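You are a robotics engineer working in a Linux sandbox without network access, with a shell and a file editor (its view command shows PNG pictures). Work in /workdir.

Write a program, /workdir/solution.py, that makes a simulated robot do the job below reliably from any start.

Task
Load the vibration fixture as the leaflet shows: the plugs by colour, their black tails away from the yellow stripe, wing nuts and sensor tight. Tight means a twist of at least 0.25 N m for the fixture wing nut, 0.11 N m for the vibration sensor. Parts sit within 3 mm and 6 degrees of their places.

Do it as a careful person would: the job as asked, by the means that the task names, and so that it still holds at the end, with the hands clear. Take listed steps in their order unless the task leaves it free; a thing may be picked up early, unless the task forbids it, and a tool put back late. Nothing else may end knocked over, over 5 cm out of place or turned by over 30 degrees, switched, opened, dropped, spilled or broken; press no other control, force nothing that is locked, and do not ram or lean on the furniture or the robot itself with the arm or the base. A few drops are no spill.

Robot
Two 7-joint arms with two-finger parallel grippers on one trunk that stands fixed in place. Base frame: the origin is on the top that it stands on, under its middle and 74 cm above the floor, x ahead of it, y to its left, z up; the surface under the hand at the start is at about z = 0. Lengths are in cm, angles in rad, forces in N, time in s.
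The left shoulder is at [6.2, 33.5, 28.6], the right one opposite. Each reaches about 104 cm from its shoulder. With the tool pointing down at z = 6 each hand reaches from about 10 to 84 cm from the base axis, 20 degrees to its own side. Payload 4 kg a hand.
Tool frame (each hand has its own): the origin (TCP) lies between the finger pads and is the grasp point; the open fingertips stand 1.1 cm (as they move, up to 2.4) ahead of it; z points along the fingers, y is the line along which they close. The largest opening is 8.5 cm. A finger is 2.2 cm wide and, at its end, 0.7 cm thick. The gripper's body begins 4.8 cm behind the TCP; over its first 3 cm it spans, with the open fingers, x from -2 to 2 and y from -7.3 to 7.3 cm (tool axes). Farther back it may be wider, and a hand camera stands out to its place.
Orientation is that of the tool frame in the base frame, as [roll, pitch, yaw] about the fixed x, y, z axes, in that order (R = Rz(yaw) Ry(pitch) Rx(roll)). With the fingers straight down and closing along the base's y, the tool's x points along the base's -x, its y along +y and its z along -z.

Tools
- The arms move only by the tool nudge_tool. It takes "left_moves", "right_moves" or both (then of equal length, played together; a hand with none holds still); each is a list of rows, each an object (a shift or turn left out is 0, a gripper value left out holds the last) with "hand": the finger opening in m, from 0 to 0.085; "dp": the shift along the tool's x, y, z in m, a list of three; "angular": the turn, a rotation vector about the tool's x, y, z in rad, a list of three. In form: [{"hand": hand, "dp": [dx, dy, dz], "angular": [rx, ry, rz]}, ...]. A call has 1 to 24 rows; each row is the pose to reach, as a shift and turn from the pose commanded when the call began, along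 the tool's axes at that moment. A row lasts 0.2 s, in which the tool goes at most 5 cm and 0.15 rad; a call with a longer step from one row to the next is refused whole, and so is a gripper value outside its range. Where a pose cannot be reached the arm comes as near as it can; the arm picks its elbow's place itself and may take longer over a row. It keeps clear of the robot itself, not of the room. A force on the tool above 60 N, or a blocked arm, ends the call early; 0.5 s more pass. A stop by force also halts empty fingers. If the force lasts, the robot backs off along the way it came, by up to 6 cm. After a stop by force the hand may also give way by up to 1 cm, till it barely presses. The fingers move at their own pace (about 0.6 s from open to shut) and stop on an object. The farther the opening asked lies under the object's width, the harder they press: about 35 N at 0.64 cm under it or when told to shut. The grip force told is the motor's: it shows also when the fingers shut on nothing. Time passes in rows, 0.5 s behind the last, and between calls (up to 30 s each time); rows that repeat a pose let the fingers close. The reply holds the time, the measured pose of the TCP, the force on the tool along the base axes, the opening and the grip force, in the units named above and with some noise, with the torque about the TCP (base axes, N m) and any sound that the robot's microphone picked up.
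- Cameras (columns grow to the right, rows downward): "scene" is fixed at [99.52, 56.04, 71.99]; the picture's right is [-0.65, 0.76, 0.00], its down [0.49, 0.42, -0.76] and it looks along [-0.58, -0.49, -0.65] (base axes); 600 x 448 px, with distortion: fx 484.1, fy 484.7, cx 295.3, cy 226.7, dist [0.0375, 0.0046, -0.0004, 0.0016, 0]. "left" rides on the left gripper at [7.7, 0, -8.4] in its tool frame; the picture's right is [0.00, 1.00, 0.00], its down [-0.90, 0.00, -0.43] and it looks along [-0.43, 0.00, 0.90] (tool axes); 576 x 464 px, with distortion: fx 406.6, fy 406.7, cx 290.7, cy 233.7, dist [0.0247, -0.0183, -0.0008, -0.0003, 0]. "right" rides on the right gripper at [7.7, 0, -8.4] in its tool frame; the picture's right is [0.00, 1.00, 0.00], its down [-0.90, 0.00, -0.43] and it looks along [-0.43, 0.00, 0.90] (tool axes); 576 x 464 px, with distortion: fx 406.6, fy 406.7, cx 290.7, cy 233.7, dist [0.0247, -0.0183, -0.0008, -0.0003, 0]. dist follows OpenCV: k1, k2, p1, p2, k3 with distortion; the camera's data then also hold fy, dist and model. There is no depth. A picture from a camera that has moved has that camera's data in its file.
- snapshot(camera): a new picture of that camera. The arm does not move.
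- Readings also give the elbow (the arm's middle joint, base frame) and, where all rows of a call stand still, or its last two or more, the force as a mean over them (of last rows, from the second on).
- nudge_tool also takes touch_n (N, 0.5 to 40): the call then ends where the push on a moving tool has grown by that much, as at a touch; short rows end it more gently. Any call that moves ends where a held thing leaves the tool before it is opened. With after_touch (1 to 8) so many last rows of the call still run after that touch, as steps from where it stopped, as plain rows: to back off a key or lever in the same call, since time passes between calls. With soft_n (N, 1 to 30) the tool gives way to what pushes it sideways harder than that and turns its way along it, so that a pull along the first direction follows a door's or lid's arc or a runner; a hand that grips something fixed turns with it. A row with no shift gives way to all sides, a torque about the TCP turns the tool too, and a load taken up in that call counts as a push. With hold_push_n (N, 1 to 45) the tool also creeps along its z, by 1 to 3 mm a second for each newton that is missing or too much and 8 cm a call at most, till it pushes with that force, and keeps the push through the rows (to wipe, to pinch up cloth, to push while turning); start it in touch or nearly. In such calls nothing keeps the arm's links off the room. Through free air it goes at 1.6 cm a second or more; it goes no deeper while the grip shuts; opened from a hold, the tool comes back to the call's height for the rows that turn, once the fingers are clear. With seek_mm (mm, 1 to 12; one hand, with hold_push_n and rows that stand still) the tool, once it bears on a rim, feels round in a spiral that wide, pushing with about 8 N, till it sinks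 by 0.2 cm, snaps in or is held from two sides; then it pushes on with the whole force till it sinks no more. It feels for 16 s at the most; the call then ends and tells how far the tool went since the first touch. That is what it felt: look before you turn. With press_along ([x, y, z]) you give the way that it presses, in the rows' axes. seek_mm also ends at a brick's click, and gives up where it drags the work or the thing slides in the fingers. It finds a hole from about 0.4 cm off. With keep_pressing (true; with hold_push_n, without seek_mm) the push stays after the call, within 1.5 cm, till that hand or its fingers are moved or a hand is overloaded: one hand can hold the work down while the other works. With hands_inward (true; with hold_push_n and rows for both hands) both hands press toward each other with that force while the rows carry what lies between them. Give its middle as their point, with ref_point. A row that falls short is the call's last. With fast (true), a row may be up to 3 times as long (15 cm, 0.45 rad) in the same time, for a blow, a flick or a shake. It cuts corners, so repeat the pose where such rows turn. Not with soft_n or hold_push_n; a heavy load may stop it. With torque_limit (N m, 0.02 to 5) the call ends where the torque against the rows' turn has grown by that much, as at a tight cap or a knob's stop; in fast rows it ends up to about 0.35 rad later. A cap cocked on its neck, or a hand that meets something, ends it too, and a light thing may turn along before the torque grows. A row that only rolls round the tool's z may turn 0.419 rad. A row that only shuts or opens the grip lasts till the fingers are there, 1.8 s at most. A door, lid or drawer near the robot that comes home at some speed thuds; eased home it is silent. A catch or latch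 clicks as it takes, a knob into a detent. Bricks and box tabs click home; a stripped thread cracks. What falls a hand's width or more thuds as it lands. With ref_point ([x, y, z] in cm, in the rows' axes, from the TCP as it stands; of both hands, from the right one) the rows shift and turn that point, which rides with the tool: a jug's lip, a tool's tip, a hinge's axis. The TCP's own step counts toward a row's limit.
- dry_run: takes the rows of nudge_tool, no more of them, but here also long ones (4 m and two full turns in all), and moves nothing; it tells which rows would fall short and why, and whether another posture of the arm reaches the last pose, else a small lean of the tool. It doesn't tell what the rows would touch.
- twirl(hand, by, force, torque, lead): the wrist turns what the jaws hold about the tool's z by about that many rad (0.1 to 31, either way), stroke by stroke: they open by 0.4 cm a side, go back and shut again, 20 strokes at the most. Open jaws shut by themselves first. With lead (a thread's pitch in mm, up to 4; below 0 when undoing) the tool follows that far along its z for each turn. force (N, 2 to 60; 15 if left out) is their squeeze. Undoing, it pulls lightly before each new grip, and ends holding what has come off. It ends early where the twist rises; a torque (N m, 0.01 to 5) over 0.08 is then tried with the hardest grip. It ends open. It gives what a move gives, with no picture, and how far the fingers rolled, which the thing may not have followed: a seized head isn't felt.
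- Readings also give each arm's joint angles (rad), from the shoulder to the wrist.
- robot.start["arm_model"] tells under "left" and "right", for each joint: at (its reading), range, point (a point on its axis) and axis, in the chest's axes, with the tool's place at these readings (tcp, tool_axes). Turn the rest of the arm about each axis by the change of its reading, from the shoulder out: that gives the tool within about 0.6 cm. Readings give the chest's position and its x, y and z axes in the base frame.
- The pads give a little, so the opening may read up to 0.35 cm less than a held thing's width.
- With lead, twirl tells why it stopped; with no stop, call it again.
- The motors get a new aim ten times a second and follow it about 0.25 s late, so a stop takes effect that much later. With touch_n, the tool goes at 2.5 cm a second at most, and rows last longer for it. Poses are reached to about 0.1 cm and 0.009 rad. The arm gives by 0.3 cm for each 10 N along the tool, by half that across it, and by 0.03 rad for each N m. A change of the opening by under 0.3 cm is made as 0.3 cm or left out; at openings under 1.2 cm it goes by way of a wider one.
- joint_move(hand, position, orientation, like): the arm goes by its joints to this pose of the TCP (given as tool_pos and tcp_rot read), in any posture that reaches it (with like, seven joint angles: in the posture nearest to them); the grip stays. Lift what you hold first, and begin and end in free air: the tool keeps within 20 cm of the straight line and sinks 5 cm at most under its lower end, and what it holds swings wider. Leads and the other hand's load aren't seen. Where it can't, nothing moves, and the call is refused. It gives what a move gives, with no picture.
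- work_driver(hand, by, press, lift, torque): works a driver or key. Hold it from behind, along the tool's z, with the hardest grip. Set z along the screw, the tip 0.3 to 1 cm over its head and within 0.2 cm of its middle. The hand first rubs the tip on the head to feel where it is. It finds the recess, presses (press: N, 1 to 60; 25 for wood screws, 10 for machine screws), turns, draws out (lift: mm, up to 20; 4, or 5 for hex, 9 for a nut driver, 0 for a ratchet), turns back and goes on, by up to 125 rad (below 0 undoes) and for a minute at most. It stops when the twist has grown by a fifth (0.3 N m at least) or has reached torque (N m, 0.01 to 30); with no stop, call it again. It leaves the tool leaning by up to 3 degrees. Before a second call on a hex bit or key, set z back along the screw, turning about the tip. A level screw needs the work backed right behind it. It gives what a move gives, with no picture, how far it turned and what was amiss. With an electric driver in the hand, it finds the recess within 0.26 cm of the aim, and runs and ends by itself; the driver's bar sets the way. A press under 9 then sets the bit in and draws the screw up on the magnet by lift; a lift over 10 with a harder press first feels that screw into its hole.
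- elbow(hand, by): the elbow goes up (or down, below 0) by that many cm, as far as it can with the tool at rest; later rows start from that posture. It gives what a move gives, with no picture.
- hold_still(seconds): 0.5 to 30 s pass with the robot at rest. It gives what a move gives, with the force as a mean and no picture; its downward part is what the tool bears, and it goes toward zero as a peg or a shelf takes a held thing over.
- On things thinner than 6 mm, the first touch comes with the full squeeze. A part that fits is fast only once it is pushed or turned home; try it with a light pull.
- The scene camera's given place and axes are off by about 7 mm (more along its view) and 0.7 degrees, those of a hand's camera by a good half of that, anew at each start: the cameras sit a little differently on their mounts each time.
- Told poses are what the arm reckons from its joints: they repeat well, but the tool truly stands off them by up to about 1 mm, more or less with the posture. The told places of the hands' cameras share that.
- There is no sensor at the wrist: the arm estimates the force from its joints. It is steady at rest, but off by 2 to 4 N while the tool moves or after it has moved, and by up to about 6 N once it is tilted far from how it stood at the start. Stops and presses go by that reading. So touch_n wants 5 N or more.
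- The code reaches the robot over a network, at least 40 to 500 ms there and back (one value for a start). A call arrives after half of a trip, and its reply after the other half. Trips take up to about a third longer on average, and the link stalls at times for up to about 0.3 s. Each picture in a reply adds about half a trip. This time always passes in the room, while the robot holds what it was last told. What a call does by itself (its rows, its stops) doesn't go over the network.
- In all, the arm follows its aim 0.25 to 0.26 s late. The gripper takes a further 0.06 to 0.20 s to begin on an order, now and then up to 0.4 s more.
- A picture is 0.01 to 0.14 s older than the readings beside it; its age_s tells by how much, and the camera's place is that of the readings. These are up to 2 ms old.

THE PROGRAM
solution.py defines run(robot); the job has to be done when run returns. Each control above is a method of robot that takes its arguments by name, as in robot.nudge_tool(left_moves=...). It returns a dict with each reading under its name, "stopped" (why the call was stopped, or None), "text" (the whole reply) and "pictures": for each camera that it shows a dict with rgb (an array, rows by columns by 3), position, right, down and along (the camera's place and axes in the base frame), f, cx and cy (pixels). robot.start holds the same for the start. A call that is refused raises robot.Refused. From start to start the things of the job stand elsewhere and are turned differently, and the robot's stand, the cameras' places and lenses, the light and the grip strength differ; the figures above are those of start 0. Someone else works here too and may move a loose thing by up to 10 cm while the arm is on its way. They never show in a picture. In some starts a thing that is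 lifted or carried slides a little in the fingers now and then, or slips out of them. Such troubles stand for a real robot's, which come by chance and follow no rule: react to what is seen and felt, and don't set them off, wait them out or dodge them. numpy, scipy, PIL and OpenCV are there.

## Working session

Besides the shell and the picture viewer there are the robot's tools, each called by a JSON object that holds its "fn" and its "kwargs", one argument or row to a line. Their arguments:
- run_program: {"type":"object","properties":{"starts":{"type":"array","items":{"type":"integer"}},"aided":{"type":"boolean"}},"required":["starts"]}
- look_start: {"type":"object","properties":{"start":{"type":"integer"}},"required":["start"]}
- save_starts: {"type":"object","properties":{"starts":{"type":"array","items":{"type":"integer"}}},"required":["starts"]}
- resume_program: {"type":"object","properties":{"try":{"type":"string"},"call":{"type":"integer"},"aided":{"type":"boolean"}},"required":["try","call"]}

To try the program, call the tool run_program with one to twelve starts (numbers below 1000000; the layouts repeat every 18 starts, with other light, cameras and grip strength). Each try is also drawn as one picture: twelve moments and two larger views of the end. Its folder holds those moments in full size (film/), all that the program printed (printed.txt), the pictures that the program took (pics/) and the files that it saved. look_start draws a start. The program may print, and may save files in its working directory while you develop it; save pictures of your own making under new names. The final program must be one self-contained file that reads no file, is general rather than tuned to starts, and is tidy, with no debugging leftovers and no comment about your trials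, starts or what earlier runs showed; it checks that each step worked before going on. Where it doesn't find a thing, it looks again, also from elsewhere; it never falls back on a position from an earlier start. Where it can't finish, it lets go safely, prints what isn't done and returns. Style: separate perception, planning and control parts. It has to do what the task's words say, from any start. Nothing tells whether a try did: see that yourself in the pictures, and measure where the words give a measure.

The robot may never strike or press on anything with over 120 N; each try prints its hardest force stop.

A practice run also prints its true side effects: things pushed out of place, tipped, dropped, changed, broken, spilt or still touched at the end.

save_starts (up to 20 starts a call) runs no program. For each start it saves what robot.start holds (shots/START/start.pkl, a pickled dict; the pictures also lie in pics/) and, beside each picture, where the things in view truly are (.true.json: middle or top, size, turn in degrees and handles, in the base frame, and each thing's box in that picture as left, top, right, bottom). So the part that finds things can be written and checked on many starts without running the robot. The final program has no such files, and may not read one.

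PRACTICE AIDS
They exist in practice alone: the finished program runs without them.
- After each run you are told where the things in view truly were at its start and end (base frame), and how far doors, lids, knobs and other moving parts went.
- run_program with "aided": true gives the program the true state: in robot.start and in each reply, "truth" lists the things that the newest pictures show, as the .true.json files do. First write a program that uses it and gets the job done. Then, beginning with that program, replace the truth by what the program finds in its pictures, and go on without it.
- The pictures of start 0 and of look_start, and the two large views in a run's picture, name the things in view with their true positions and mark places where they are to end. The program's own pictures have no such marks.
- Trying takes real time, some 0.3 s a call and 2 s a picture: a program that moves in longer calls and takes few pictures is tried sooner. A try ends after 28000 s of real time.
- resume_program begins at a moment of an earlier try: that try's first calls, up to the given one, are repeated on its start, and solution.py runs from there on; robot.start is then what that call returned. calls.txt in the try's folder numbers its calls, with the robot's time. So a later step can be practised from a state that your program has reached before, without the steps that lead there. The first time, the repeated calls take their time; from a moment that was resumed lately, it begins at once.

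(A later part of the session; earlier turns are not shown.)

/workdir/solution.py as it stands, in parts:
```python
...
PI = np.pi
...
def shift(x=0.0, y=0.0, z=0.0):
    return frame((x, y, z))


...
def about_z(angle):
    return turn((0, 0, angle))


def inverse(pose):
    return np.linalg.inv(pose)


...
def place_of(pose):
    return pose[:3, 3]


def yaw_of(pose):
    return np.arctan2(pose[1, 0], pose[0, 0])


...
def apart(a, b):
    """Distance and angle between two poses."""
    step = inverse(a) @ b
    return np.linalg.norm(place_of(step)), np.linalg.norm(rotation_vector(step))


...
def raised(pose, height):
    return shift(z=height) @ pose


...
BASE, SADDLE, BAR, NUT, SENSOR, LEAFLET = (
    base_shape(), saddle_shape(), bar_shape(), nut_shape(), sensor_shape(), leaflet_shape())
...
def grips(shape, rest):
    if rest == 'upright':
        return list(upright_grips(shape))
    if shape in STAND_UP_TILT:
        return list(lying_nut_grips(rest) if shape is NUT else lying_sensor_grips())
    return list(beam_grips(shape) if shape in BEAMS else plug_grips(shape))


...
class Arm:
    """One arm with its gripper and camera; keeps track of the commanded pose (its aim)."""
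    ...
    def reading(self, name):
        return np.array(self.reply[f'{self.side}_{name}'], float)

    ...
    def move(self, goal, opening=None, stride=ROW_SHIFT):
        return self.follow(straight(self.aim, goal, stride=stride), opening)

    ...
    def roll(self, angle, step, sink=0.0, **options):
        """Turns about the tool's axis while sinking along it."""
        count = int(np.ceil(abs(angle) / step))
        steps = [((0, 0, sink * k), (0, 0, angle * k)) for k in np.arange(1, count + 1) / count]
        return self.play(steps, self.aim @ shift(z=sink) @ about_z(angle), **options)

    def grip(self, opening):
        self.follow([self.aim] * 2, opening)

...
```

```bash
cd /workdir && cat src/3b_plan.py
```

```text
HOVER = 8.0
SLANTS = (0, 0.3, -0.3, 0.55, -0.55, 0.8, -0.8, 1.05, -1.05)
STAND_UP_TILT = {NUT: 0.47, SENSOR: 0.0}


@dataclass
class Thread:
    """How a part is screwed on."""
    stud: float  # the stud's height over the seat
    entry: float  # its height over its seat when the thread takes
    pitch: float
    strokes: tuple  # the angles after which the fingers can take it anew
    opening: float  # lets the fingers turn back around it
    stop_twist: float
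    proof_twist: float


THREADS = {NUT: Thread(1.7, 0.8, 0.125, (PI, PI / 2), 4.6, 0.5, 0.4),
           SENSOR: Thread(0.7, 0.3, 0.08, (PI, PI / 3), 3.3, 0.25, 0.22)}


def trial_offsets(shape):
    """Where to try a part, relative to its measured seat, one after the other."""
    if shape in THREADS:
        beside = [about_z(angle) @ shift(0.13) @ about_z(-angle) for angle in np.arange(6) * PI / 3]
    elif shape in BEAMS:
        beside = [shift(0.12), shift(-0.12), shift(y=0.12), shift(y=-0.12), about_z(0.013), about_z(-0.013)]
    else:
        beside = [shift(0.15), shift(-0.15)]
    return [np.eye(4)] * 2 + beside


@dataclass(eq=False)
class Grip:
    """A way to hold a resting part. An onward grip suits its next stage: standing it up, or mounting it."""
    name: tuple
    tool: np.ndarray  # in the frame of the floor under the part
    holds: np.ndarray  # the part in the tool frame
    width: float
    opening: float
    cost: float
    onward: bool
    by_tips: bool = False
    rough: bool = False  # the part may settle in the fingers, and is drawn out along them


def make_grip(resting, point, facing, pitch, roll, width, opening, depth, cost, onward):
    """A grip whose fingertips reach a depth beyond a point, but stay off the floor.

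    The camera looks in from the side that facing names; a positive pitch raises it.
    """
    attitude = about_z(facing + PI) @ DOWN @ about_y(pitch) @ about_x(roll)
    tool = frame(point) @ attitude @ shift(z=depth - fingertip(width))
    lowest = min(finger_boxes(gap).at(tool).lowest().min() for gap in (width, opening))
    tool = tool @ shift(z=min(lowest - 0.17, 0) / -tool[2, 2])
    return Grip((point[0], facing, pitch, roll, width), tool, inverse(tool) @ resting, width, opening,
                cost + abs(roll) * 2, onward)


def beam_grips(shape):
    width, resting = (SADDLE_WIDTH if shape is SADDLE else BAR_WIDTH), shape.rests['level']
    offsets = {2.3: 0.0, 0.0: 0.4, -2.3: 0.8, 4.6: 1.0, -4.6: 1.2, 6.3: 1.5, -6.3: 1.5}
    leans = [(pitch, 0) for pitch in (0.17, 0.35, 0.0, 0.52, -0.25, -0.52)] + [(0.17, 0.1), (0.17, -0.1)]
    for facing, offset, (pitch, roll) in itertools.product((0, PI), offsets, leans):
        yield make_grip(resting, (offset * np.cos(facing), 0, 0.6), facing, pitch, roll, width, width + 1.3, 0.6,
                        offsets[offset] + 2 * abs(pitch - 0.17) + 2 * bool(roll),
                        abs(offset) < 3 and -0.1 < pitch < 0.4 and not roll)


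def plug_grips(shape):
    resting = shape.rests['level']
    body, _, axis = place_of(resting)
    for facing, lean, roll in itertools.product((PI, 0), (0, 0.25, 0.5, -0.25), (0, 0.3, -0.3)):
        pitch = -lean * np.cos(facing)
        tail = body + 3.55 + 1.4 * max(-lean, 0)
        yield make_grip(resting, (tail, 0, axis), facing, pitch, roll, PLUG_TAIL, 3.0, 0.8,
                        2 * abs(lean) + 0.2 * (facing == 0), abs(lean) < 0.3)
    for facing, pitch in itertools.product((0, PI), (0, 0.25, -0.25, 0.5, -0.5)):
        yield make_grip(resting, (body, 0, axis), facing, pitch, 0, PLUG_WIDTH, 4.0, 0.8, abs(pitch), False)
    for facing, lean, roll in itertools.product((0, PI), (0, 0.25), (0, 0.3, -0.3)):
        yield make_grip(resting, (body - 3.2, 0, axis), facing, lean * np.cos(facing), roll, PLUG_TAIL, 3.0, 0.8,
                        1 + lean, False)


def upright_grips(shape):
    width, facings = (NUT_BODY, 2) if shape is NUT else (SENSOR_FLATS, 6)
    for facing, pitch in itertools.product(np.arange(facings) * 2 * PI / facings, (0, 0.35, -0.35)):
        yield make_grip(shape.rests['upright'], (0, 0, 0.6), facing, pitch, 0, width, 3.3, 0.6, abs(pitch), pitch == 0)


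def lying_sensor_grips():
    resting = SENSOR.rests['level']
    foot = resting[0, 3]
    for facing, pitch in ((PI, PI / 4), (0, -PI / 4)):
        yield make_grip(resting, (foot + 1.57, 0, 0.93), facing, pitch, 0, SENSOR_BODY, 3.3, 0.05,
                        0.5 * (pitch < 0), True)
    for facing, pitch, roll in itertools.product((0, PI), (0, 0.3, -0.3), (0, 0.2, -0.2)):
        yield make_grip(resting, (foot + 2.15, 0, 0.93), facing, pitch, roll, SENSOR_BODY, 3.3, 0.8, abs(pitch), False)


def lying_nut_grips(rest):
    """From wing tip to wing tip, the low finger on the low wing; or from foot to wing tops, to move it."""
    likely = {'rolled left': 0.11, 'rolled right': -0.11}.get(rest, 0.0)
    ahead = {'nose down': 0.9, 'inverted': 0.0}.get(rest, 1.0)
    for facing, pitch, roll in itertools.product((0, PI), (0, 0.25, -0.25), (0.0, 0.11, -0.11)):
        rolled = shift(z=NUT_BODY / 2) @ about_x(roll) @ shift(z=-NUT_BODY / 2)
        tool = (rolled @ shift(0.5 if pitch else ahead) @ about_z(facing + PI) @ DOWN @ about_y(pitch)
                @ shift(z=-fingertip(NUT_SPAN)))
        tool = raised(tool, -finger_boxes(NUT_SPAN).at(tool).lowest().min())
        holds = inverse(tool) @ rolled @ NUT.rests['level']
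        yield Grip((facing, pitch, roll), tool, holds, NUT_SPAN, 4.6, 3.5 * (roll != likely) + 6 * abs(pitch),
                   facing == pitch == 0, by_tips=True)
    for facing, pitch in itertools.product((PI / 2, -PI / 2), (0, 0.3, -0.3)):
        yield make_grip(NUT.rests[rest], (-0.1, 0, 0.85), facing, pitch, 0, 1.85, 3.4, 0.8, 3 + abs(pitch), False)


def rough_grips(thing, heading):
    """Grips for a part that lies in an odd way or in a tight place, slanting in from all round."""
    points = apply(thing.pose, thing.shape.edge_points[0])
    if thing.shape in BEAMS:
        facings, offsets = yaw_of(thing.pose) + np.arange(2) * PI, [(along, 0) for along in (0, 3, -3, 6.5, -6.5)]
    else:
        facings, offsets = heading + np.arange(12) * PI / 6, [(0, aside) for aside in (0, 0.6, -0.6)]
    for (number, facing), pitch, (along, aside), depth in itertools.product(
            enumerate(facings), SLANTS, offsets, (0.6, 0.25)):
        tips = frame(thing.middle + along * thing.pose[:3, 0]) @ about_z(facing) @ DOWN @ about_y(pitch)
        tips = tips @ shift(aside, 0, depth)
        tips = raised(tips, max(points[:, 2].min() + 0.17 + 1.1 * abs(np.sin(pitch)) - tips[2, 3], 0))
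        x, y, z = apply(inverse(tips), points).T
        caught, deep = y[(abs(x) < 1.1) & (z < 0)], y[(abs(x) < 1.1) & (z < -0.35)]
        if len(deep) and np.ptp(deep) > max(np.ptp(caught) - 0.3, 0.8):
            width = np.ptp(caught)
            tool = tips @ shift(0, caught.min() + width / 2, -fingertip(width))
            yield Grip((number, pitch, along + aside), inverse(thing.floor) @ tool, inverse(tool) @ thing.pose, width,
                       width + 0.7, 2 + width + abs(pitch) + abs(aside) + abs(along) / 5 - 2 * depth, False, rough=True)


@lru_cache(maxsize=None)
def grips(shape, rest):
    if rest == 'upright':
        return list(upright_grips(shape))
    if shape in STAND_UP_TILT:
        return list(lying_nut_grips(rest) if shape is NUT else lying_sensor_grips())
    return list(beam_grips(shape) if shape in BEAMS else plug_grips(shape))


@dataclass(eq=False)
class Transfer:
    """One pick and place: onto the seat, or else onto the mat, where a given outcome is expected."""
    thing: Thing
    arm: object
    grip: Grip
    goal: np.ndarray
    cost: float
    outcome: Thing = None
    stroke: float = 0.0

    @property
    def pick(self):
        return self.thing.floor @ self.grip.tool

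    @property
    def hover(self):
        return self.pick @ shift(z=-HOVER)

    @property
    def place(self):
        return self.goal @ inverse(self.grip.holds)

    @property
    def in_place(self):
        """Whether the part is already on its stud, and only has to be screwed down."""
        return self.stroke > 0 and apart(self.thing.pose, self.goal)[0] < 0.01

    @property
    def lift(self):
        """The shift that takes the part out; one that has fallen has to clear the fixture."""
        if self.grip.rough:
            return frame(-HOVER * self.pick[:3, 2])
        return shift(z=3.0 if self.thing.on_mat else max(3.0, STUD_TOP + 0.7 - self.thing.boxes.lowest().min()))

    @property
    def lead(self):
        """From how high over its goal the part is lowered."""
        if self.outcome is None and self.thing.shape in BEAMS:
            return STUD_TOP + 1.5 - self.goal[2, 3]
        return 3.5


@dataclass(eq=False)
class Shove:
    """A push with shut fingers, from a start pose and by a shift."""
    thing: Thing
    arm: object
    name: tuple
    start: np.ndarray
    way: np.ndarray
    cost: float


def behind(thing, heading, side, pitch, height):
    """The pose at which shut fingers reach down to a height right behind a thing, to push it along a heading."""
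    fingers = finger_boxes(0.0)
    tool = frame(thing.middle) @ about_z(heading + side) @ DOWN @ about_y(pitch) @ shift(z=-fingertip(0.0))
    tool = raised(tool, height - fingers.at(tool).lowest().min())
    step = about_z(heading) @ shift(-0.15) @ about_z(-heading)
    while fingers.at(tool).touches(thing.boxes):
        tool = step @ tool
    return tool


class Planner:
    """Chooses the arm, the grip and, where one grip can't do it all, the spot for putting a part down between."""

    def __init__(self, scene, arms):
        self.scene, self.arms = scene, arms

    def obstacles(self, without=None):
        return Boxes.join([TRUNK] + [thing.boxes.grown(0.8 if thing.shape is LEAFLET else 0.0)
                                     for thing in self.scene.besides(without)])

    def space(self, arm, opening, without=None, holds=None):
        load = None if without is None or holds is None else without.shape.boxes.at(holds)
        return Space(arm.reach, self.obstacles(without), opening, load)

    def effort(self, space, tools, margin):
        """What it costs an arm to take these poses one after the other: infinite if it can't."""
        if not all(space.allows(tool, margin) for tool in tools):
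            return np.inf
        rolls = [space.reach.posture(tool)[0][6] for tool in tools]
        if abs(np.diff(rolls)).max() > 1.5:
            return np.inf
        return max(space.reach.strain(tool) for tool in tools) + 0.7 * (not space.allows(tools[0], 0.8))

    def pick_effort(self, space, grip, thing):
        tool = thing.floor @ grip.tool
        if grip.by_tips and thing.floor[2, 2] < 0.99:
            return np.inf
        tools = [tool, tool @ shift(z=-3), tool @ shift(z=-HOVER)] + [raised(tool, 5)] * (not grip.rough)
        return self.effort(space, tools, 0.2 if thing.on_mat else 0.0)

    def place_effort(self, space, grip, goal):
        tool = goal @ inverse(grip.holds)
        return self.effort(space, [tool, raised(tool, 5), tool @ shift(z=-5)], 0.4)

    def mount_effort(self, space, grip, seat, stroke):
        tool = seat @ inverse(grip.holds)
        tools = [tool @ about_z(angle) for angle in np.arange(stroke + 0.2, 0, -0.3) if stroke]
        tools += [tool, raised(tool, 3), raised(tool, max(STUD_TOP + 2 - seat[2, 3], 6))]
        return self.effort(space, tools, 0.05) + (1.5 if 0 < stroke < PI else 0)

    def spots(self, thing, resting):
        """Poses of a thing on open mat, the nearest and most open first."""
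        points = self.scene.ground.points[::8, ::8].reshape(-1, 3)
        points = points[self.scene.ground.room(points) > 5]
        boxes = self.obstacles(thing)
        outside = abs(np.einsum('nbi,bij->nbj', points[:, None] - boxes.centres, boxes.axes)) - boxes.halves
        clear = np.linalg.norm(np.maximum(outside, 0), axis=2).min(1)
        ways = np.linalg.norm(points - thing.middle, axis=1)
        ways += 0.5 * np.linalg.norm(points - self.scene.base.middle, axis=1)
        for point in points[np.argsort(ways - 5 * np.minimum(clear, 10))[:120]]:
            floors = [frame(point) @ about_z(yaw) for yaw in np.arange(12) * PI / 6]
            yield [floor for floor in floors if self.is_open(thing.shape, floor @ resting, boxes)]

    def is_open(self, shape, pose, obstacles):
        return (self.scene.ground.room(apply(pose, shape.corners[::3])).min() > 2.5
                and not shape.boxes.at(pose).touches(obstacles, 2.0))

    def picks(self, thing, some_grips, spaces):
        """The arms and grips that can take a thing, with their costs."""
        picks = []
        for arm, grip in itertools.product(self.arms, some_grips):
            cost = self.pick_effort(spaces(arm, grip.opening), grip, thing)
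            if cost < np.inf:
                distance, angle = apart(arm.aim, thing.floor @ grip.tool @ shift(z=-HOVER))
                cost += grip.cost + 2 * thing.failed_grips.count(grip.name) + min(0.1 * distance + angle, 1.0)
                picks.append((arm, grip, cost))
        return picks

    def plan(self, thing, seats):
        """The next transfer that brings a thing nearer to one of its equivalent seats, or None."""
        shape, rest = thing.shape, 'upright' if thing.rest == 'upright' else 'level'
        spaces = lru_cache(maxsize=None)(lambda arm, opening: self.space(arm, opening, thing))
        overturned = shape in BEAMS and thing.pose[2, 2] < 0.6
        picks = [] if overturned else self.picks(thing, grips(shape, thing.rest), spaces)
        onward = [pick for pick in picks if pick[1].onward]
        if shape in STAND_UP_TILT and rest != 'upright':
            direct = self.via_mat(thing, onward * thing.on_mat, spaces, shape.grounded(tipped(STAND_UP_TILT[shape])),
                                  Thing(shape, tipped(0), 'upright'), self.followers(shape, 'upright'))
            followers = self.followers(shape, 'level')
        else:
            endings = {(arm, grip): self.endings(shape, arm, grip, seats, spaces)
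                       for arm, grip in itertools.product(self.arms, grips(shape, thing.rest)) if grip.onward}
            transfers = [Transfer(thing, arm, grip, seat, cost + more, stroke=stroke)
                         for arm, grip, cost in onward for more, seat, stroke in endings[arm, grip]]
            direct = self.first_passable([transfer for transfer in transfers if thing.on_mat or transfer.in_place])
            followers = [(arm, [grip], grip.cost + min(end[0] for end in ends))
                         for (arm, grip), ends in endings.items()]
        if direct and (direct.cost < 4.0 or direct.in_place):
            return direct
        resting = Thing(shape, shape.rests[rest], rest)
        staged = self.via_mat(thing, picks, spaces, resting.pose, resting, followers)
        if not direct and (not staged or thing.failed_grips.count(staged.grip.name) > 1):
            staged = self.rescue(thing, spaces, resting, followers, overturned) or staged
        if staged:
            staged.cost += 3.0 + len(thing.stopovers)
        return min(filter(None, (direct, staged)), key=lambda transfer: transfer.cost, default=None)

    def rescue(self, thing, spaces, resting, followers, overturned):
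        """A transfer to open mat by a rough grip; an overturned beam is stood on end there, to fall right side up."""
        shape = thing.shape
        picks = self.picks(thing, list(rough_grips(thing, yaw_of(self.scene.base.pose))), spaces)
        for end in (about_z(0), about_z(PI)) if overturned else ():
            tools = [end @ inverse(grip.holds) for _, grip, _ in picks]
            over_end = [pick for pick, tool in zip(picks, tools) if tool[0, 3] > 5 and tool[0, 2] < -0.45]
            leaning = shift(-6) @ shape.grounded(about_y(-1.19) @ end)
            if transfer := self.via_mat(thing, over_end, spaces, leaning, resting, followers):
                return transfer
        as_it_lies = shape.grounded(about_z(-yaw_of(thing.floor)) @ thing.pose)
        return self.via_mat(thing, picks, spaces, as_it_lies, resting, followers)

    def endings(self, shape, arm, grip, seats, spaces):
        """The ways to mount a part from a grip: effort, seat and, for a screwed part, the stroke."""
        thread = THREADS.get(shape)
        space = spaces(arm, thread.opening if thread else grip.opening)
        return [(self.mount_effort(space, grip, seat, stroke), seat, stroke)
                for seat in seats for stroke in (thread.strokes if thread else [0])]

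    def followers(self, shape, rest):
        """Who may take a part on from the mat: an arm, the grips that it may need, and the cost."""
        onward = [grip for grip in grips(shape, rest) if grip.onward]
        if shape is NUT and rest != 'upright':
            return [(arm, onward, 0.0) for arm in self.arms]
        return [(arm, [grip], grip.cost) for arm in self.arms for grip in onward]

    def via_mat(self, thing, picks, spaces, released, resting, followers):
        """The best transfer to a nearby spot on the mat from which a follower can take the thing on.

        How it is released there, and how it is resting afterward, is given in the spot's frame.
        """
        picks, followers = [sorted([way for way in ways if way[2] < np.inf], key=lambda way: way[2])[:12]
                            for ways in (picks, followers)]
        options, workable = [], 0
        for rank, floors in enumerate(self.spots(thing, resting.pose) if picks and followers else ()):
            known = len(options)
            for floor in floors:
                outcome = Thing(thing.shape, floor @ resting.pose, resting.rest)
                later = min(cost + max(self.pick_effort(spaces(arm, grip.opening), grip, outcome) for grip in needed)
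                            for arm, needed, cost in followers)
                later += sum(np.linalg.norm(place_of(floor) - used) < 3 for used in thing.stopovers)
                for arm, grip, cost in picks if later < np.inf else ():
                    transfer = Transfer(thing, arm, grip, floor @ released, 0.0, outcome)
                    transfer.cost = (cost + later + 0.03 * rank + 0.1 * apart(transfer.pick, transfer.place)[1]
                                     + self.place_effort(spaces(arm, grip.opening + 0.6), grip, transfer.goal))
                    if transfer.cost < np.inf and self.over_mat(transfer.place):
                        options.append(transfer)
            workable += len(options) > known
            if workable >= 6:
                break
        return self.first_passable(options)

    def over_mat(self, tool):
        """Whether a low, slanting hand stays over ground that was seen to be free."""
        along = apply(tool, [(0, 0, -back) for back in (10, 20, 30)])
        return bool(((self.scene.ground.room(along) > 3) | (along[:, 2] > 17)).all())

    def first_passable(self, transfers):
        """The cheapest transfer whose arm finds a way to the thing and on to the goal."""
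        @lru_cache(maxsize=None)
        def gets_there(arm, grip, thing):
            return bool(self.space(arm, grip.opening).route(arm.aim, thing.floor @ grip.tool @ shift(z=-HOVER)))

        tries = 0
        for transfer in sorted(transfers, key=lambda transfer: transfer.cost):
            if transfer.cost < np.inf and tries < 12 and gets_there(transfer.arm, transfer.grip, transfer.thing):
                space = self.space(transfer.arm, transfer.grip.width, transfer.thing, transfer.grip.holds)
                start, goal = transfer.lift @ transfer.pick, raised(transfer.place, transfer.lead)
                if transfer.in_place or space.route(start, goal):
                    return transfer
                tries += 1
        return None

    def shove(self, thing):
        """A push that takes a part out of a nook in which it can't be gripped, or None."""
        obstacles, lowest = self.obstacles(thing), thing.boxes.lowest().min()
        top = apply(thing.pose, thing.shape.corners)[:, 2].max()
        shoves = []
        for number in range(12):
            heading = yaw_of((thing if thing.shape in BEAMS else self.scene.base).pose) + number * PI / 6
            ways = [shift(way * np.cos(heading), way * np.sin(heading)) for way in (1.5, 3.0, 4.5, 6.0)]
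            if any(thing.boxes.grown(-0.3).at(way).touches(obstacles) for way in ways):
                continue
            room = np.linalg.norm(apply(ways[-1], thing.middle) - self.scene.base.middle)
            for side, pitch, rise in itertools.product(np.arange(4) * PI / 2, SLANTS, (0.2, 0.5, 0.87)):
                start, name = behind(thing, heading, side, pitch, lowest + rise * (top - lowest)), (number, pitch, rise)
                tools = [start @ shift(z=-HOVER), start @ shift(z=-3), start] + [way @ start for way in ways]
                for arm in self.arms:
                    cost = self.effort(Space(arm.reach, obstacles, 0.0), tools, 0.0) + abs(pitch) + 3 * rise - room / 3
                    shoves.append(Shove(thing, arm, name, start, ways[-1], cost + 2 * thing.failed_grips.count(name)))
        shoves = sorted([shove for shove in shoves if shove.cost < np.inf], key=lambda shove: shove.cost)
        return next((shove for shove in shoves[:12]
                     if self.space(shove.arm, 0.0).route(shove.arm.aim, shove.start @ shift(z=-HOVER))), None)

    def outlook(self, transfer):
        """Where the arm looks at a thing before gripping it: best on the grip's line of approach."""
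        arm, thing, pick = transfer.arm, transfer.thing, transfer.pick
        space = self.space(arm, transfer.grip.opening)
        upright = frame(place_of(pick)) @ about_z(np.arctan2(-pick[0, 1], pick[1, 1])) @ DOWN
        options = [tool @ shift(z=-back) for back in (HOVER, 11, 14, 18) for tool in (pick, upright)]
        options = [tool for tool in options if shows_whole(tool, thing) and space.allows(tool, 0.2)]
        options += self.viewpoints(arm, thing.middle, 20 + thing.shape.radius)[:4]
        return next((tool for tool in options if space.route(tool, transfer.hover) and space.route(arm.aim, tool)),
                    transfer.hover)

    def viewpoints(self, arm, target, distance, turned=0.0, slanted=0.0):
        """Tool poses from which the arm's camera sees a point; first easy ones, turned and slanted as asked."""
        space = self.space(arm, 8.5)
        inward = np.arctan2(*(arm.reach.shoulder - target)[1::-1])
        options = [(looking_at(target, distance + 8 * slant, inward + turned + yaw, slant),
                    abs(slant - slanted) + (0.2 + slanted / 2) * abs(yaw))
                   for slant in (0.0, 0.2, 0.35, 0.5) for yaw in (0, 0.8, -0.8, 1.6, -1.6, 2.4, -2.4)]
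        options = [(tool, cost + arm.reach.strain(tool)) for tool, cost in options if space.allows(tool, 2.0)]
        return [tool for tool, _ in sorted(options, key=lambda option: option[1])]
```

```bash
cd /workdir && cat src/3a_reach.py; sed -n 1,220p src/1_geometry.py
```

```text
# ======================================================================================
# Planning
# ======================================================================================

ROW_SHIFT, ROW_TURN = 4.0, 0.14


class Reach:
    """Kinematics of one arm with its elbow up."""

    def __init__(self, start, side):
        model = start['arm_model'][side]
        points = np.array(model['point']) + start['chest position']
        self.shoulder = points[1]
        self.upper, self.fore = np.linalg.norm(points[3] - points[1]), np.linalg.norm(points[5] - points[3])
        self.hand = np.linalg.norm(np.array(model['tcp']) + start['chest position'] - points[5])
        back, signs = np.eye(4), []
        for axis, angle in zip(unit(np.array(model['axis'])), model['at']):
            signs.append(np.sign((back[:3, :3] @ axis).sum()))
            back = back @ turn(-angle * axis)
        self.signs = np.array(signs)
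        self.tool_at_zero = back[:3, :3] @ np.array(model['tool_axes']).T

    def posture(self, tool):
        """Joint angles, elbow and wrist for a tool pose, or None where the arm can't take it."""
        wrist = place_of(tool) - self.hand * tool[:3, 2]
        x, y, z = wrist - self.shoulder
        out, span = np.hypot(x, y), np.sqrt(x * x + y * y + z * z)
        if not (26.0 < span < self.upper + self.fore - 1.2 and out > 16.0):
            return None
        azimuth = np.arctan2(y, x)
        bend = PI - np.arccos((self.upper ** 2 + self.fore ** 2 - span ** 2) / (2 * self.upper * self.fore))
        lean = np.arctan2(out, z) - np.arctan2(self.fore * np.sin(bend), self.upper + self.fore * np.cos(bend))
        rest = (about_z(azimuth) @ about_y(lean + bend))[:3, :3].T @ tool[:3, :3] @ self.tool_at_zero.T
        joints = np.array([azimuth, lean, 0, bend, np.arctan2(rest[1, 2], rest[0, 2]),
                           np.arccos(np.clip(rest[2, 2], -1, 1)), np.arctan2(rest[2, 1], -rest[2, 0])])
        if abs(azimuth) > 2.4 or abs(joints[4]) > 2.2 or not 0.2 < joints[5] < 1.97 or abs(joints[6]) > 2.97:
            return None
        elbow = self.shoulder + self.upper * apply(about_z(azimuth) @ about_y(lean), UP)
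        return joints * self.signs, elbow, wrist

    def strain(self, tool):
        """How near a reachable pose comes to the arm's limits: 0 is at ease."""
        joints = abs(self.posture(tool)[0])
        near = np.array([joints[6] - 2.4, 0.75 - joints[3], joints[3] - 2.2, 0.5 - joints[5], joints[5] - 1.7])
        return 4 * np.maximum(near, 0).sum()

    @staticmethod
    def forearm(elbow, wrist):
        along = unit(elbow - wrist)
        across = unit(np.cross(UP, along))
        return Boxes((elbow + wrist)[None] / 2, np.c_[along, across, np.cross(along, across)][None],
                     np.array([[np.linalg.norm(elbow - wrist) / 2, 5.0, 4.8]]))


def straight(start, goal, long_way=False, stride=ROW_SHIFT):
    """Evenly spaced poses after start up to goal; the tool's tilt and spin change separately."""
    tilts, spins = [], []
    for pose in (start, goal):
        axis = np.cross(-UP, pose[:3, 2])
        size = np.linalg.norm(axis)
        tilts.append(axis * (np.arctan2(size, -pose[2, 2]) / max(size, 1e-9)))
        spins.append(yaw_of(turn(-tilts[-1]) @ pose @ DOWN))
    tilt, spin, way = tilts[1] - tilts[0], wrap(spins[1] - spins[0]), place_of(goal) - place_of(start)
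    if long_way:
        spin -= 2 * PI * np.sign(spin)
    count = int(np.ceil(max(np.linalg.norm(way) / stride, (np.linalg.norm(tilt) + abs(spin)) / ROW_TURN, 1e-6)))
    return [frame(place_of(start) + way * k) @ turn(tilts[0] + tilt * k) @ about_z(spins[0] + spin * k) @ DOWN
            for k in np.arange(1, count + 1) / count]


class Space:
    """Where one arm may go among given obstacles, with its opening and what it holds."""

    def __init__(self, reach, obstacles, opening, load=None):
        self.reach, self.obstacles, self.load = reach, obstacles, load
        self.fingers, self.hand = finger_boxes(opening), hand_boxes(opening)

    def allows(self, tool, margin=0.0):
        posture = self.reach.posture(tool)
        if posture is None:
            return False
        hand = Boxes.join([self.hand.at(tool).grown(0.25), Reach.forearm(*posture[1:])])
        near = self.fingers.at(tool)
        if self.load is not None:
            near = Boxes.join([near, self.load.at(tool)])
        return (hand.lowest().min() > 0.5 + margin and near.lowest().min() > margin - 0.45
                and not Boxes.join([hand, near]).touches(self.obstacles, margin))

    def passable(self, start, poses, margin):
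        """Whether the arm can follow the poses; less room is asked close to both ends."""
        postures = [self.reach.posture(pose) for pose in poses]
        if any(posture is None for posture in postures):
            return False
        first = self.reach.posture(start)
        joints = [posture[0] for posture in ([first] if first else []) + postures]
        if len(joints) > 1 and abs(np.diff(joints, axis=0)).max() > 0.8:
            return False
        ends = np.array([place_of(start), place_of(poses[-1])])
        for before, pose in zip([start] + poses, poses):
            for probe in (straight(before, pose, stride=2.0) if place_of(pose)[2] < 22 else [pose]):
                from_ends = np.linalg.norm(ends[:, :2] - place_of(probe)[:2], axis=1).min()
                if not self.allows(probe, min(margin, 0.3 * from_ends)):
                    return False
        return True

    def route(self, start, goal, margin=1.0):
        """The lowest clear way between two poses, as a list of rows; None if there is none."""
        climb = goal[2, 3] - start[2, 3]
        lifts = list(itertools.product((0, 4, 9, 16, 26, 36), repeat=2))
        lifts += [(max(climb, 0) + more, max(-climb, 0) + more) for more in (0, 2)]
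        lifts.sort(key=lambda lift: sum(lift) + 2 * max(lift[0], lift[1] + climb))
        for detour in (False, True):
            for rise, fall in lifts:
                leave, arrive = raised(start, rise), raised(goal, fall)
                if (rise and not self.allows(leave)) or (fall and not self.allows(arrive)):
                    continue
                for long_way in (False, True):
                    across = self.swept(leave, arrive, long_way) if detour else straight(leave, arrive, long_way)
                    poses = (straight(start, leave) if rise else []) + across + (straight(arrive, goal) if fall else [])
                    if self.passable(start, poses, margin):
                        return poses
        return None

    def swept(self, start, goal, long_way):
        """Like a straight way, but on an arc about the shoulder that leans toward the arm's easy working radius."""
        ends = np.array([complex(*(place_of(pose) - self.reach.shoulder)[:2]) for pose in (start, goal)])
        poses = straight(start, goal, long_way, ROW_SHIFT / 2)
        swept = []
        for k, pose in zip(np.arange(1, len(poses) + 1) / len(poses), poses):
            radius, azimuth = abs(ends) @ (1 - k, k), np.angle(ends) @ (1 - k, k)
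            leeway = 0.2 * abs(ends[1] - ends[0])
            radius += np.clip(45 - radius, -leeway, leeway) * np.sin(PI * k)
            x, y = self.reach.shoulder[:2] + radius * np.array([np.cos(azimuth), np.sin(azimuth)])
            swept.append(frame((x, y, pose[2, 3]), pose[:3, :3]))
        return swept


def looking_at(target, distance, yaw, slant=0.0):
    """Tool pose whose camera sees the target in mid picture; at slant 0 it looks straight down."""
    rotation = about_z(yaw) @ DOWN @ about_y(0.445 - slant)
    return frame(target) @ rotation @ frame(-apply(CAMERA_ON_TOOL, (0, 0, distance)))


def shows_whole(tool, thing):
    """Whether the hand's camera has all of a thing in its picture, and looks down on it steeply enough."""
    camera = tool @ CAMERA_ON_TOOL
    corners = apply(inverse(camera) @ thing.pose, thing.shape.corners)
    return bool((abs(corners[:, :2]) < (0.62, 0.5) * corners[:, 2:]).all()
                and unit(place_of(camera) - thing.middle)[2] > 0.75)
"""Loads the vibration fixture: saddles, plugs, clamp bar, wing nuts and sensor.

Lengths are in cm, angles in rad, and a pose is a 4 x 4 matrix. The file has five parts:
geometry and part models, perception, planning, control, and the job itself.
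"""
import itertools
from contextlib import suppress
from dataclasses import dataclass, field
from functools import cached_property, lru_cache

import cv2
import numpy as np
from scipy.spatial.transform import Rotation

# ======================================================================================
# Geometry and part models
# ======================================================================================

PI = np.pi
UP = np.array([0.0, 0.0, 1.0])


def frame(position=(0, 0, 0), rotation=None):
    pose = np.eye(4)
    pose[:3, 3] = position
    if rotation is not None:
        pose[:3, :3] = rotation
    return pose


def shift(x=0.0, y=0.0, z=0.0):
    return frame((x, y, z))


def turn(vector):
    """Pose that turns by a rotation vector."""
    return frame(rotation=cv2.Rodrigues(np.asarray(vector, float))[0])


def about_x(angle):
    return turn((angle, 0, 0))


def about_y(angle):
    return turn((0, angle, 0))


def about_z(angle):
    return turn((0, 0, angle))


def inverse(pose):
    return np.linalg.inv(pose)


def apply(pose, points):
    return np.asarray(points, float) @ pose[:3, :3].T + pose[:3, 3]


def place_of(pose):
    return pose[:3, 3]


def yaw_of(pose):
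    return np.arctan2(pose[1, 0], pose[0, 0])


def rotation_vector(pose):
    return Rotation.from_matrix(pose[:3, :3]).as_rotvec()


def apart(a, b):
    """Distance and angle between two poses."""
    step = inverse(a) @ b
    return np.linalg.norm(place_of(step)), np.linalg.norm(rotation_vector(step))


def levelled(pose, height):
    """The pose with its z upright, at a given height."""
    return shift(*place_of(pose)[:2], height) @ about_z(yaw_of(pose))


def nudged(pose, change):
    """The pose shifted by change[:3] and turned about its origin by change[3:], in outer axes."""
    return frame(place_of(pose) + change[:3], turn(change[3:])[:3, :3] @ pose[:3, :3])


def raised(pose, height):
    return shift(z=height) @ pose


def wrap(angle):
    return (angle + PI) % (2 * PI) - PI


def unit(vector):
    return vector / np.linalg.norm(vector, axis=-1, keepdims=True)


DOWN = about_y(PI)


class Solid:
    """Convex body between two rings of corners.

    A mark is a flat patch on another body. Edges under the height sharp_from don't show well in pictures.
    """

    def __init__(self, low, high, paint, mark=False, sharp_from=-np.inf):
        self.low, self.high = np.array(low, float), np.array(high, float)
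        self.paint, self.mark, self.sharp_from = paint, mark, sharp_from
        self.corners = np.vstack([self.low, self.high])
        low, high = self.low, self.high
        next_low, next_high = np.roll(low, -1, axis=0), np.roll(high, -1, axis=0)
        cap = np.cross(low[1] - low[0], low[2] - low[0])
        normals = unit(np.vstack([cap, cap, np.cross(next_low - low, high - low)]))
        on_face = np.vstack([low[0], high[0], low])
        outward = np.sign(((on_face - self.corners.mean(0)) * normals).sum(1))
        self.normals = normals * outward[:, None]
        self.offsets = (self.normals * on_face).sum(1)
        sides = 2 + np.arange(len(low))
        self.edges = list(zip(
            np.vstack([low, high, low]), np.vstack([next_low, next_high, high]),
            np.r_[0 * sides, 0 * sides + 1, np.roll(sides, 1)], np.r_[sides, sides, sides]))

    def moved(self, pose):
        return Solid(apply(pose, self.low), apply(pose, self.high), self.paint, self.mark)


def block(xs, ys, zs, paint, **options):
    ring = [(xs[0], ys[0]), (xs[1], ys[0]), (xs[1], ys[1]), (xs[0], ys[1])]
    return Solid(*[[(x, y, z) for x, y in ring] for z in zs], paint, **options)


def column(diameters, zs, paint, x=0.0, sides=20, phase=0.0, **options):
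    """Upright cylinder, cone or prism; the diameters are taken across the corners."""
    angles = phase + 2 * PI * np.arange(sides) / sides
    rings = [np.c_[x + d / 2 * np.cos(angles), d / 2 * np.sin(angles), np.full(sides, z)]
             for d, z in zip(np.broadcast_to(diameters, 2), zs)]
    return Solid(*rings, paint, **options)


class Boxes:
    """A set of oriented boxes."""

    def __init__(self, centres, axes, halves):
        self.centres, self.axes, self.halves = centres, axes, halves

    @staticmethod
    def of(*spans):
        """Boxes given by their x, y and z ranges."""
        spans = np.array(spans, float).reshape(-1, 3, 2)
        return Boxes(spans.mean(2), np.tile(np.eye(3), (len(spans), 1, 1)),
                     abs(spans[..., 1] - spans[..., 0]) / 2)

    @staticmethod
    def join(sets):
        return Boxes(*[np.concatenate([getattr(boxes, name) for boxes in sets])
                       for name in ('centres', 'axes', 'halves')])

    def at(self, pose):
        return Boxes(apply(pose, self.centres), pose[:3, :3] @ self.axes, self.halves)

    def grown(self, margin):
        return Boxes(self.centres, self.axes, self.halves + margin)

    def lowest(self):
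        """Height of the lowest corner of each box."""
        return self.centres[:, 2] - (abs(self.axes[:, 2]) * self.halves).sum(1)

    def touches(self, other, margin=0.0):
        """Whether any box comes within the margin of any of the other's (separating axes)."""
        between = other.centres[None] - self.centres[:, None]
        reach = (abs(self.axes) @ self.halves[..., None])[:, None, :, 0] + \
                (abs(other.axes) @ other.halves[..., None])[None, :, :, 0]
        i, j = np.nonzero((abs(between) < reach + margin).all(2))
        if not len(i):
            return False
        own, its = self.axes[i].transpose(0, 2, 1), other.axes[j].transpose(0, 2, 1)
        lines = np.concatenate([own, its, np.cross(own[:, :, None], its[:, None]).reshape(-1, 9, 3)], 1)
        lines /= np.maximum(np.linalg.norm(lines, axis=2, keepdims=True), 1e-6)
        gaps = (abs(lines @ between[i, j][..., None]) - abs(lines @ self.axes[i]) @ self.halves[i][..., None]
                - abs(lines @ other.axes[j]) @ other.halves[j][..., None])
        return bool((gaps.max(1) < max(margin, 1e-3)).any())


class Shape:
    """What a kind of thing looks like (solids), what room it takes (boxes) and how it can rest."""

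    def __init__(self, name, solids, boxes=None, rests=None, period=2 * PI, spacing=0.3, symmetries=(np.eye(4),)):
        self.name, self.solids, self.boxes, self.symmetries = name, solids, boxes, symmetries
        self.rests = {key: self.grounded(pose) for key, pose in (rests or {'level': np.eye(4)}).items()}
        self.period, self.spacing = period, spacing

    @cached_property
    def corners(self):
        return np.vstack([solid.corners for solid in self.solids])

    @cached_property
    def middle(self):
        return (self.corners.min(0) + self.corners.max(0)) / 2

    @cached_property
    def radius(self):
        return np.linalg.norm(self.corners - self.middle, axis=1).max()

    def grounded(self, pose):
        """The pose shifted so that the shape's middle is over the origin and it rests on z = 0."""
        x, y, _ = apply(pose, self.middle)
        return shift(-x, -y, -apply(pose, self.corners)[:, 2].min()) @ pose

    @cached_property
    def edge_points(self):
        """Points along all edges: place, direction, both faces' normals, and the solid's number."""
        rows = []
        for number, solid in enumerate(self.solids):
            for start, end, one, two in solid.edges:
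                length = np.linalg.norm(end - start)
                count = max(1, round(length / self.spacing)) if length > 0.05 and start[2] > solid.sharp_from else 0
                rows += [(start + (end - start) * (k + 0.5) / count, (end - start) / length,
```

```bash
cd /workdir && diff <(cat final_v1.py) solution.py; ls runs | tail -12; cat runs/035*/printed.txt | tail -80
```

```text
2325a2326,2361
> 
> 
> def run(robot):
>     arm = Arm(robot, 'left')
>     def true(word, near=None):
>         T = [u for u in arm.reply.get('truth', []) if word in u['name']]
>         u = min(T, key=lambda u: np.linalg.norm(np.array(u['centre'][:2]) - place_of(arm.aim)[:2]))
>         return u
>     def mz(): return arm.reading('moment')[2]
>     def trial(word, delta, opening, step=0.05):
>         arm.grip(0); w0, m0 = arm.width, mz()
>         arm.roll(delta, step); w1, m1, y1, f = arm.width, mz(), true(word)['yaw'], arm.reading('gripper_force')
>         arm.grip(opening); m2 = mz(); u = true(word)
>         print(f'{word} d{delta:+.2f} w {w0:.2f}->{w1:.2f} F{f:.0f} twist {m1 - m2:+.2f} yaw {y1} {u["yaw"]} z {u["foot_top_z"][0]} toolyaw {np.degrees(yaw_of(arm.pose)):.0f}')
>         return w1
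>     arm.grip(3.3)
>     robot.snapshot(camera='scene')
>     for stroke in range(5):
>         for k in range(6):
>             w = trial('sensor', PI / 6, 3.3, 0.1) if stroke else (arm.grip(0), arm.roll(PI / 6, 0.3), 0)[2]
>             if w > 1.97: break
>         if w > 1.97: break
>         arm.grip(3.3); arm.roll(-PI, 0.4)
>     def align(word, period, extra):
>         off = np.radians(true(word)['yaw'] + extra) - yaw_of(arm.pose)
>         off = (off + period / 2) % period - period / 2
>         arm.roll(-off + 1e-4, 0.3)
>     for delta in (0.03, 0.06, 0.1, 0.15, 0.2, 0.3, 0.45, 0.1, -0.03, -0.06, -0.1, -0.15, -0.2, -0.3):
>         align('sensor', PI / 3, 30); trial('sensor', delta, 3.3)
>     arm.move(raised(arm.aim, 6), 4.6)
>     nut = min([u for u in arm.reply['truth'] if 'nut' in u['name']], key=lambda u: u['centre'][0])
>     goal = shift(*nut['centre'][:2], 9.82) @ about_z(np.radians(nut['yaw'])) @ inverse(grips(NUT, 'upright')[0].holds)
>     goal = min((goal, goal @ about_z(PI)), key=lambda g: apart(g, arm.aim)[1])
>     arm.move(raised(goal, 6)); arm.move(goal, stride=1.0)
>     for delta in (0.02, 0.04, 0.06, 0.1, 0.15, 0.2, 0.25, 0.3, 0.35, 0.4, -0.04, -0.1, -0.2, -0.3, -0.4):
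>         align('nut', PI, 0); trial('nut', delta, 4.6)
031_start1005
031_start1006
031_start1007
031_start1008
031_start1009
031_start1010
031_start1011
032_start1001
033_start1011
034_start1011
035_start1011
z.png
sensor d+0.52 w 1.89->1.89 F38 twist +0.01 yaw -103.0 -103.0 z 9.9 toolyaw -13
sensor d+0.52 w 1.89->1.89 F38 twist +0.01 yaw -133.0 -133.0 z 9.9 toolyaw -43
sensor d+0.52 w 1.89->1.89 F38 twist +0.00 yaw -162.0 -162.0 z 9.9 toolyaw -72
sensor d+0.52 w 1.89->1.89 F38 twist +0.01 yaw 168.0 168.0 z 9.9 toolyaw -102
sensor d+0.52 w 1.89->1.92 F38 twist +0.42 yaw 140.0 140.0 z 9.8 toolyaw -133
sensor d+0.52 w 1.92->2.21 F38 twist +0.13 yaw 140.0 140.0 z 9.8 toolyaw -163
sensor d+0.03 w 1.89->1.92 F37 twist +0.35 yaw 140.0 140.0 z 9.8 toolyaw 168
sensor d+0.06 w 1.89->1.92 F37 twist +0.51 yaw 140.0 140.0 z 9.8 toolyaw 167
sensor d+0.10 w 1.89->1.95 F38 twist +0.65 yaw 140.0 140.0 z 9.8 toolyaw 164
sensor d+0.15 w 1.89->2.05 F38 twist +0.46 yaw 140.0 140.0 z 9.8 toolyaw 161
sensor d+0.20 w 1.89->2.05 F38 twist +0.56 yaw 140.0 140.0 z 9.8 toolyaw 158
sensor d+0.30 w 1.89->2.11 F38 twist +0.34 yaw 140.0 140.0 z 9.8 toolyaw 153
sensor d+0.45 w 1.89->2.18 F38 twist +0.27 yaw 140.0 140.0 z 9.8 toolyaw 144
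sensor d+0.10 w 1.92->1.95 F37 twist +0.60 yaw 140.0 140.0 z 9.8 toolyaw 164
sensor d-0.03 w 1.89->1.89 F38 twist -0.19 yaw 141.0 141.0 z 9.8 toolyaw 172
sensor d-0.06 w 1.89->1.89 F38 twist -0.17 yaw 144.0 144.0 z 9.8 toolyaw 175
sensor d-0.10 w 1.89->1.89 F37 twist -0.17 yaw 149.0 149.0 z 9.8 toolyaw 180
sensor d-0.15 w 1.89->1.89 F38 twist -0.09 yaw 157.0 157.0 z 9.9 toolyaw -173
sensor d-0.20 w 1.89->1.89 F38 twist +0.00 yaw 168.0 168.0 z 9.9 toolyaw -161
sensor d-0.30 w 1.89->1.89 F38 twist +0.01 yaw -174.0 -174.0 z 9.9 toolyaw -145
nut d+0.02 w 1.66->1.66 F38 twist +0.14 yaw -7.0 -7.0 z 9.8 toolyaw 172
nut d+0.04 w 1.66->1.66 F38 twist +0.12 yaw -7.0 -7.0 z 9.8 toolyaw 171
nut d+0.06 w 1.66->1.66 F38 twist +0.12 yaw -7.0 -7.0 z 9.8 toolyaw 169
nut d+0.10 w 1.66->1.66 F38 twist +0.08 yaw -7.0 -7.0 z 9.8 toolyaw 167
nut d+0.15 w 1.66->1.66 F38 twist -0.02 yaw -7.0 -7.0 z 9.8 toolyaw 164
nut d+0.20 w 1.66->1.66 F38 twist -0.02 yaw -7.0 -7.0 z 9.8 toolyaw 162
nut d+0.25 w 1.66->1.63 F38 twist +0.00 yaw -7.0 -7.0 z 9.8 toolyaw 158
nut d+0.30 w 1.66->1.63 F38 twist -0.03 yaw -7.0 -7.0 z 9.8 toolyaw 156
nut d+0.35 w 1.66->1.60 F37 twist -0.03 yaw -7.0 -7.0 z 9.8 toolyaw 153
nut d+0.40 w 1.66->1.57 F38 twist +0.23 yaw -7.0 -7.0 z 9.8 toolyaw 150
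nut d-0.04 w 1.66->1.66 F38 twist -0.09 yaw -7.0 -7.0 z 9.8 toolyaw 175
nut d-0.10 w 1.66->1.66 F37 twist -0.08 yaw -7.0 -7.0 z 9.8 toolyaw 179
nut d-0.20 w 1.66->1.63 F38 twist +0.04 yaw -7.0 -7.0 z 9.8 toolyaw -175
nut d-0.30 w 1.66->1.60 F38 twist +0.04 yaw -7.0 -7.0 z 9.8 toolyaw -170
nut d-0.40 w 1.66->1.57 F38 twist -0.16 yaw -7.0 -7.0 z 9.8 toolyaw -164
```

```bash
cd /workdir && sed -n 220,408p src/1_geometry.py | grep -n -i -A14 'nut\|sensor' | head -150; tail -30 runs/031_start1011/calls.txt | cut -c1-160; ls runs/035_start1011 runs/035_start1011/*
```

```text
35:NUT_SPAN, NUT_BODY = 3.9, 1.69
36:SENSOR_FLATS, SENSOR_BODY = 1.9, 1.745
37-
38-
39-def base_shape():
40-    """Origin in the middle of the underside, x along the row of studs, the yellow stripe toward -y."""
41-    solids = [block((-10.46, 10.46), (-5.47, 5.47), (0, PLATE - 0.07), 'plate', sharp_from=0.7),
42-              block((-8.025, 8.025), (-5.205, -4.37), (PLATE, PLATE + 0.02), 'yellow', mark=True)]
43-    for x in (-STUD_X, STUD_X):
44-        solids += [column(0.7, (PLATE, 10.1), 'metal', x, sharp_from=np.inf),
45-                   column(0.8, (10.1, STUD_TOP - 0.12), 'metal', x),
46-                   column((0.8, 0.68), (STUD_TOP - 0.12, STUD_TOP), 'metal', x)]
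47-    boxes = Boxes.of([(-10.5, 10.5), (-5.5, 5.5), (0, PLATE - 0.3)],
48-                     *[[(x - 0.4, x + 0.4), (-0.4, 0.4), (PLATE, STUD_TOP)] for x in (-STUD_X, STUD_X)])
49-    return Shape('base', solids, boxes)
50-
--
94:def nut_shape():
95-    """Origin in the middle of the foot, z along the thread, wings along x."""
96-    profile = [(0.8, 0.22), (1.23, 0.3), (1.95, 1.1), (1.95, 1.81), (1.57, 2.02), (1.04, 1.79), (0.76, 1.23)]
97-    wings = [Solid(*[[(side * r, y, z) for r, z in profile] for y in (-0.18, 0.18)], 'metal') for side in (-1, 1)]
98-    boxes = Boxes.of([(-0.85, 0.85), (-0.85, 0.85), (0, 1.2)], [(-1.95, 1.95), (-0.2, 0.2), (0.3, 2.0)])
99-    rests = {'level': tipped(PI / 2), 'rolled left': about_x(0.34) @ tipped(PI / 2),
100-             'rolled right': about_x(-0.34) @ tipped(PI / 2), 'nose down': tipped(2.25),
101-             'upright': np.eye(4), 'inverted': tipped(PI)}
102:    return Shape('wing nut', [column(NUT_BODY, (0, 1.2), 'metal')] + wings, boxes, rests, spacing=0.15,
103-                 symmetries=[np.eye(4), about_z(PI)])
104-
105-
106:def sensor_shape():
107-    """Origin in the middle of the foot, z along the thread, two flats facing y."""
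108:    solids = [column(SENSOR_FLATS / np.cos(PI / 6), (0, 0.9), 'brass', sides=6),
109:              column(SENSOR_BODY, (0.9, 2.57), 'brass'), column(0.35, (2.57, 3.13), 'metal', sides=12)]
110-    boxes = Boxes.of([(-1.1, 1.1), (-0.95, 0.95), (0, 2.6)], [(-0.2, 0.2), (-0.2, 0.2), (2.6, 3.15)])
111:    return Shape('sensor', solids, boxes, {'level': tipped(1.615), 'upright': np.eye(4)}, spacing=0.15,
112-                 symmetries=[about_z(k * PI / 3) for k in range(6)])
113-
114-
115-def leaflet_shape():
116-    """Origin in the middle of the front foot edge; the board leans back toward y."""
117-    lean = about_x(-0.52)
118-    board = block((-21, 21), (0, 0.3), (0, 30.5), 'white').moved(lean)
119-    boxes = Boxes.join([Boxes.of([(-21, 21), (0, 10), (0, 30.5)]).at(lean), Boxes.of([(-21, 21), (10, 20), (0, 17)])])
120-    return Shape('leaflet', [board], boxes, spacing=1.0)
121-
122-
123:BASE, SADDLE, BAR, NUT, SENSOR, LEAFLET = (
124:    base_shape(), saddle_shape(), bar_shape(), nut_shape(), sensor_shape(), leaflet_shape())
125-BEAMS = (SADDLE, BAR)
126-PLUGS = {colour: plug_shape(colour) for colour in ('blue', 'orange', 'grey')}
127-
128-
129-def fingertip(opening):
130-    """How far the fingertips stand ahead of the TCP at an opening."""
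131-    return np.sqrt(32.6 - (opening / 2 - 0.49) ** 2) - 3.27
132-
133-
134-def finger_boxes(opening):
135-    tip, half = fingertip(opening), opening / 2
136-    return Boxes.of(*[[(-1.1, 1.1), (side * half, side * (half + thickness)), (tip - 3.7, tip - back)]
137-                      for side in (-1, 1) for thickness, back in ((0.7, 0.0), (1.3, 0.6))])
138-
582 1044.0 s nudge_tool
583 1047.9 s nudge_tool
584 1049.1 s nudge_tool
585 1051.9 s nudge_tool
586 1052.7 s nudge_tool
587 1054.2 s nudge_tool
588 1057.0 s nudge_tool
589 1058.4 s nudge_tool
590 1061.3 s nudge_tool
591 1062.1 s nudge_tool
592 1063.6 s nudge_tool
593 1066.3 s nudge_tool
594 1067.6 s nudge_tool
595 1070.5 s nudge_tool
596 1071.3 s nudge_tool
597 1072.8 s nudge_tool
598 1076.6 s nudge_tool
599 1077.9 s nudge_tool
600 1080.8 s nudge_tool
601 1081.6 s nudge_tool
602 1083.0 s nudge_tool
603 1084.2 s nudge_tool
604 1085.4 s nudge_tool
605 1086.7 s nudge_tool
606 1088.2 s nudge_tool
607 1089.5 s nudge_tool
608 1090.7 s nudge_tool
609 1091.5 s nudge_tool
610 1091.6 s snapshot
611 1096.7 s nudge_tool
runs/035_start1011/calls.txt
runs/035_start1011/film.png
runs/035_start1011/printed.txt
runs/035_start1011/solution.py

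runs/035_start1011:
calls.txt
film
film.png
pics
printed.txt
solution.py

runs/035_start1011/film:
00_1087s.png
01_1087s.png
02_1090s.png
03_1090s.png
04_1147s.png
05_1147s.png
06_1208s.png
07_1208s.png
08_1272s.png
09_1272s.png
10_1286s.png
11_1286s.png

runs/035_start1011/pics:
662_scene.json
662_scene.png
```

```bash
cd /workdir && cp final_v1.py solution.py && cat >> solution.py <<'E'


def run(robot):
    arm = Arm(robot, 'left')
    def true(word):
        T = [u for u in arm.reply.get('truth', []) if word in u['name']]
        return min(T, key=lambda u: np.linalg.norm(np.array(u['centre'][:2]) - place_of(arm.aim)[:2]))
    def mz(): return arm.reading('moment')[2]
    def trial(word, delta, opening, step=0.1):
        arm.grip(0); w0 = arm.width
        st = arm.roll(delta, step); w1, m1, y1 = arm.width, mz(), true(word)['yaw']
        yy = np.degrees(yaw_of(arm.pose))
        arm.grip(opening); m2 = mz(); u = true(word)
        print(f'd{delta:+.2f} w {w0:.2f}->{w1:.2f} tw {m1 - m2:+.2f} yaw {y1} {u["yaw"]} z {u["foot_top_z"][0]} tool {yy:.0f} {np.degrees(yaw_of(arm.pose)):.0f}', (st or '')[:30], *[l for l in arm.reply['text'].split('\n') if 'crack' in l])
    def align(word, period, extra):
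        off = np.radians(true(word)['yaw'] + extra) - yaw_of(arm.pose)
        off = (off + period / 2) % period - period / 2
        arm.roll(-off + 1e-4, 0.3)
    arm.grip(3.3)
    robot.snapshot(camera='scene')
    arm.move(raised(arm.aim, 6), 4.6)
    nuts = sorted([u for u in arm.reply['truth'] if 'nut' in u['name']], key=lambda u: u['centre'][0])
    for nut, deltas in zip(nuts, ((0.41, 0.42, 0.43, 0.44, 0.46, 0.48, 0.5, 0.55, 0.6), (-0.41, -0.42, -0.43, -0.45, -0.5, -0.55, -0.6, -0.6, -0.6, 0.3, 0.3, 0.45, 0.45, 0.45, 0.45, 0.45, 0.45, 0.45, 0.5, 0.5, 0.55, 0.6, 0.7))):
        goal = shift(*nut['centre'][:2], 9.82) @ about_z(np.radians(nut['yaw'])) @ inverse(grips(NUT, 'upright')[0].holds)
        goal = min((goal, goal @ about_z(PI)), key=lambda g: apart(g, arm.aim)[1])
        print('nut', nut['centre'], arm.move(raised(goal, 6)), arm.move(goal, stride=1.0))
        for delta in deltas:
            align('nut', PI, 0); trial('nut', delta, 4.6)
        arm.move(raised(arm.aim, 6), 4.6)
E
```

```text
(no output)
```

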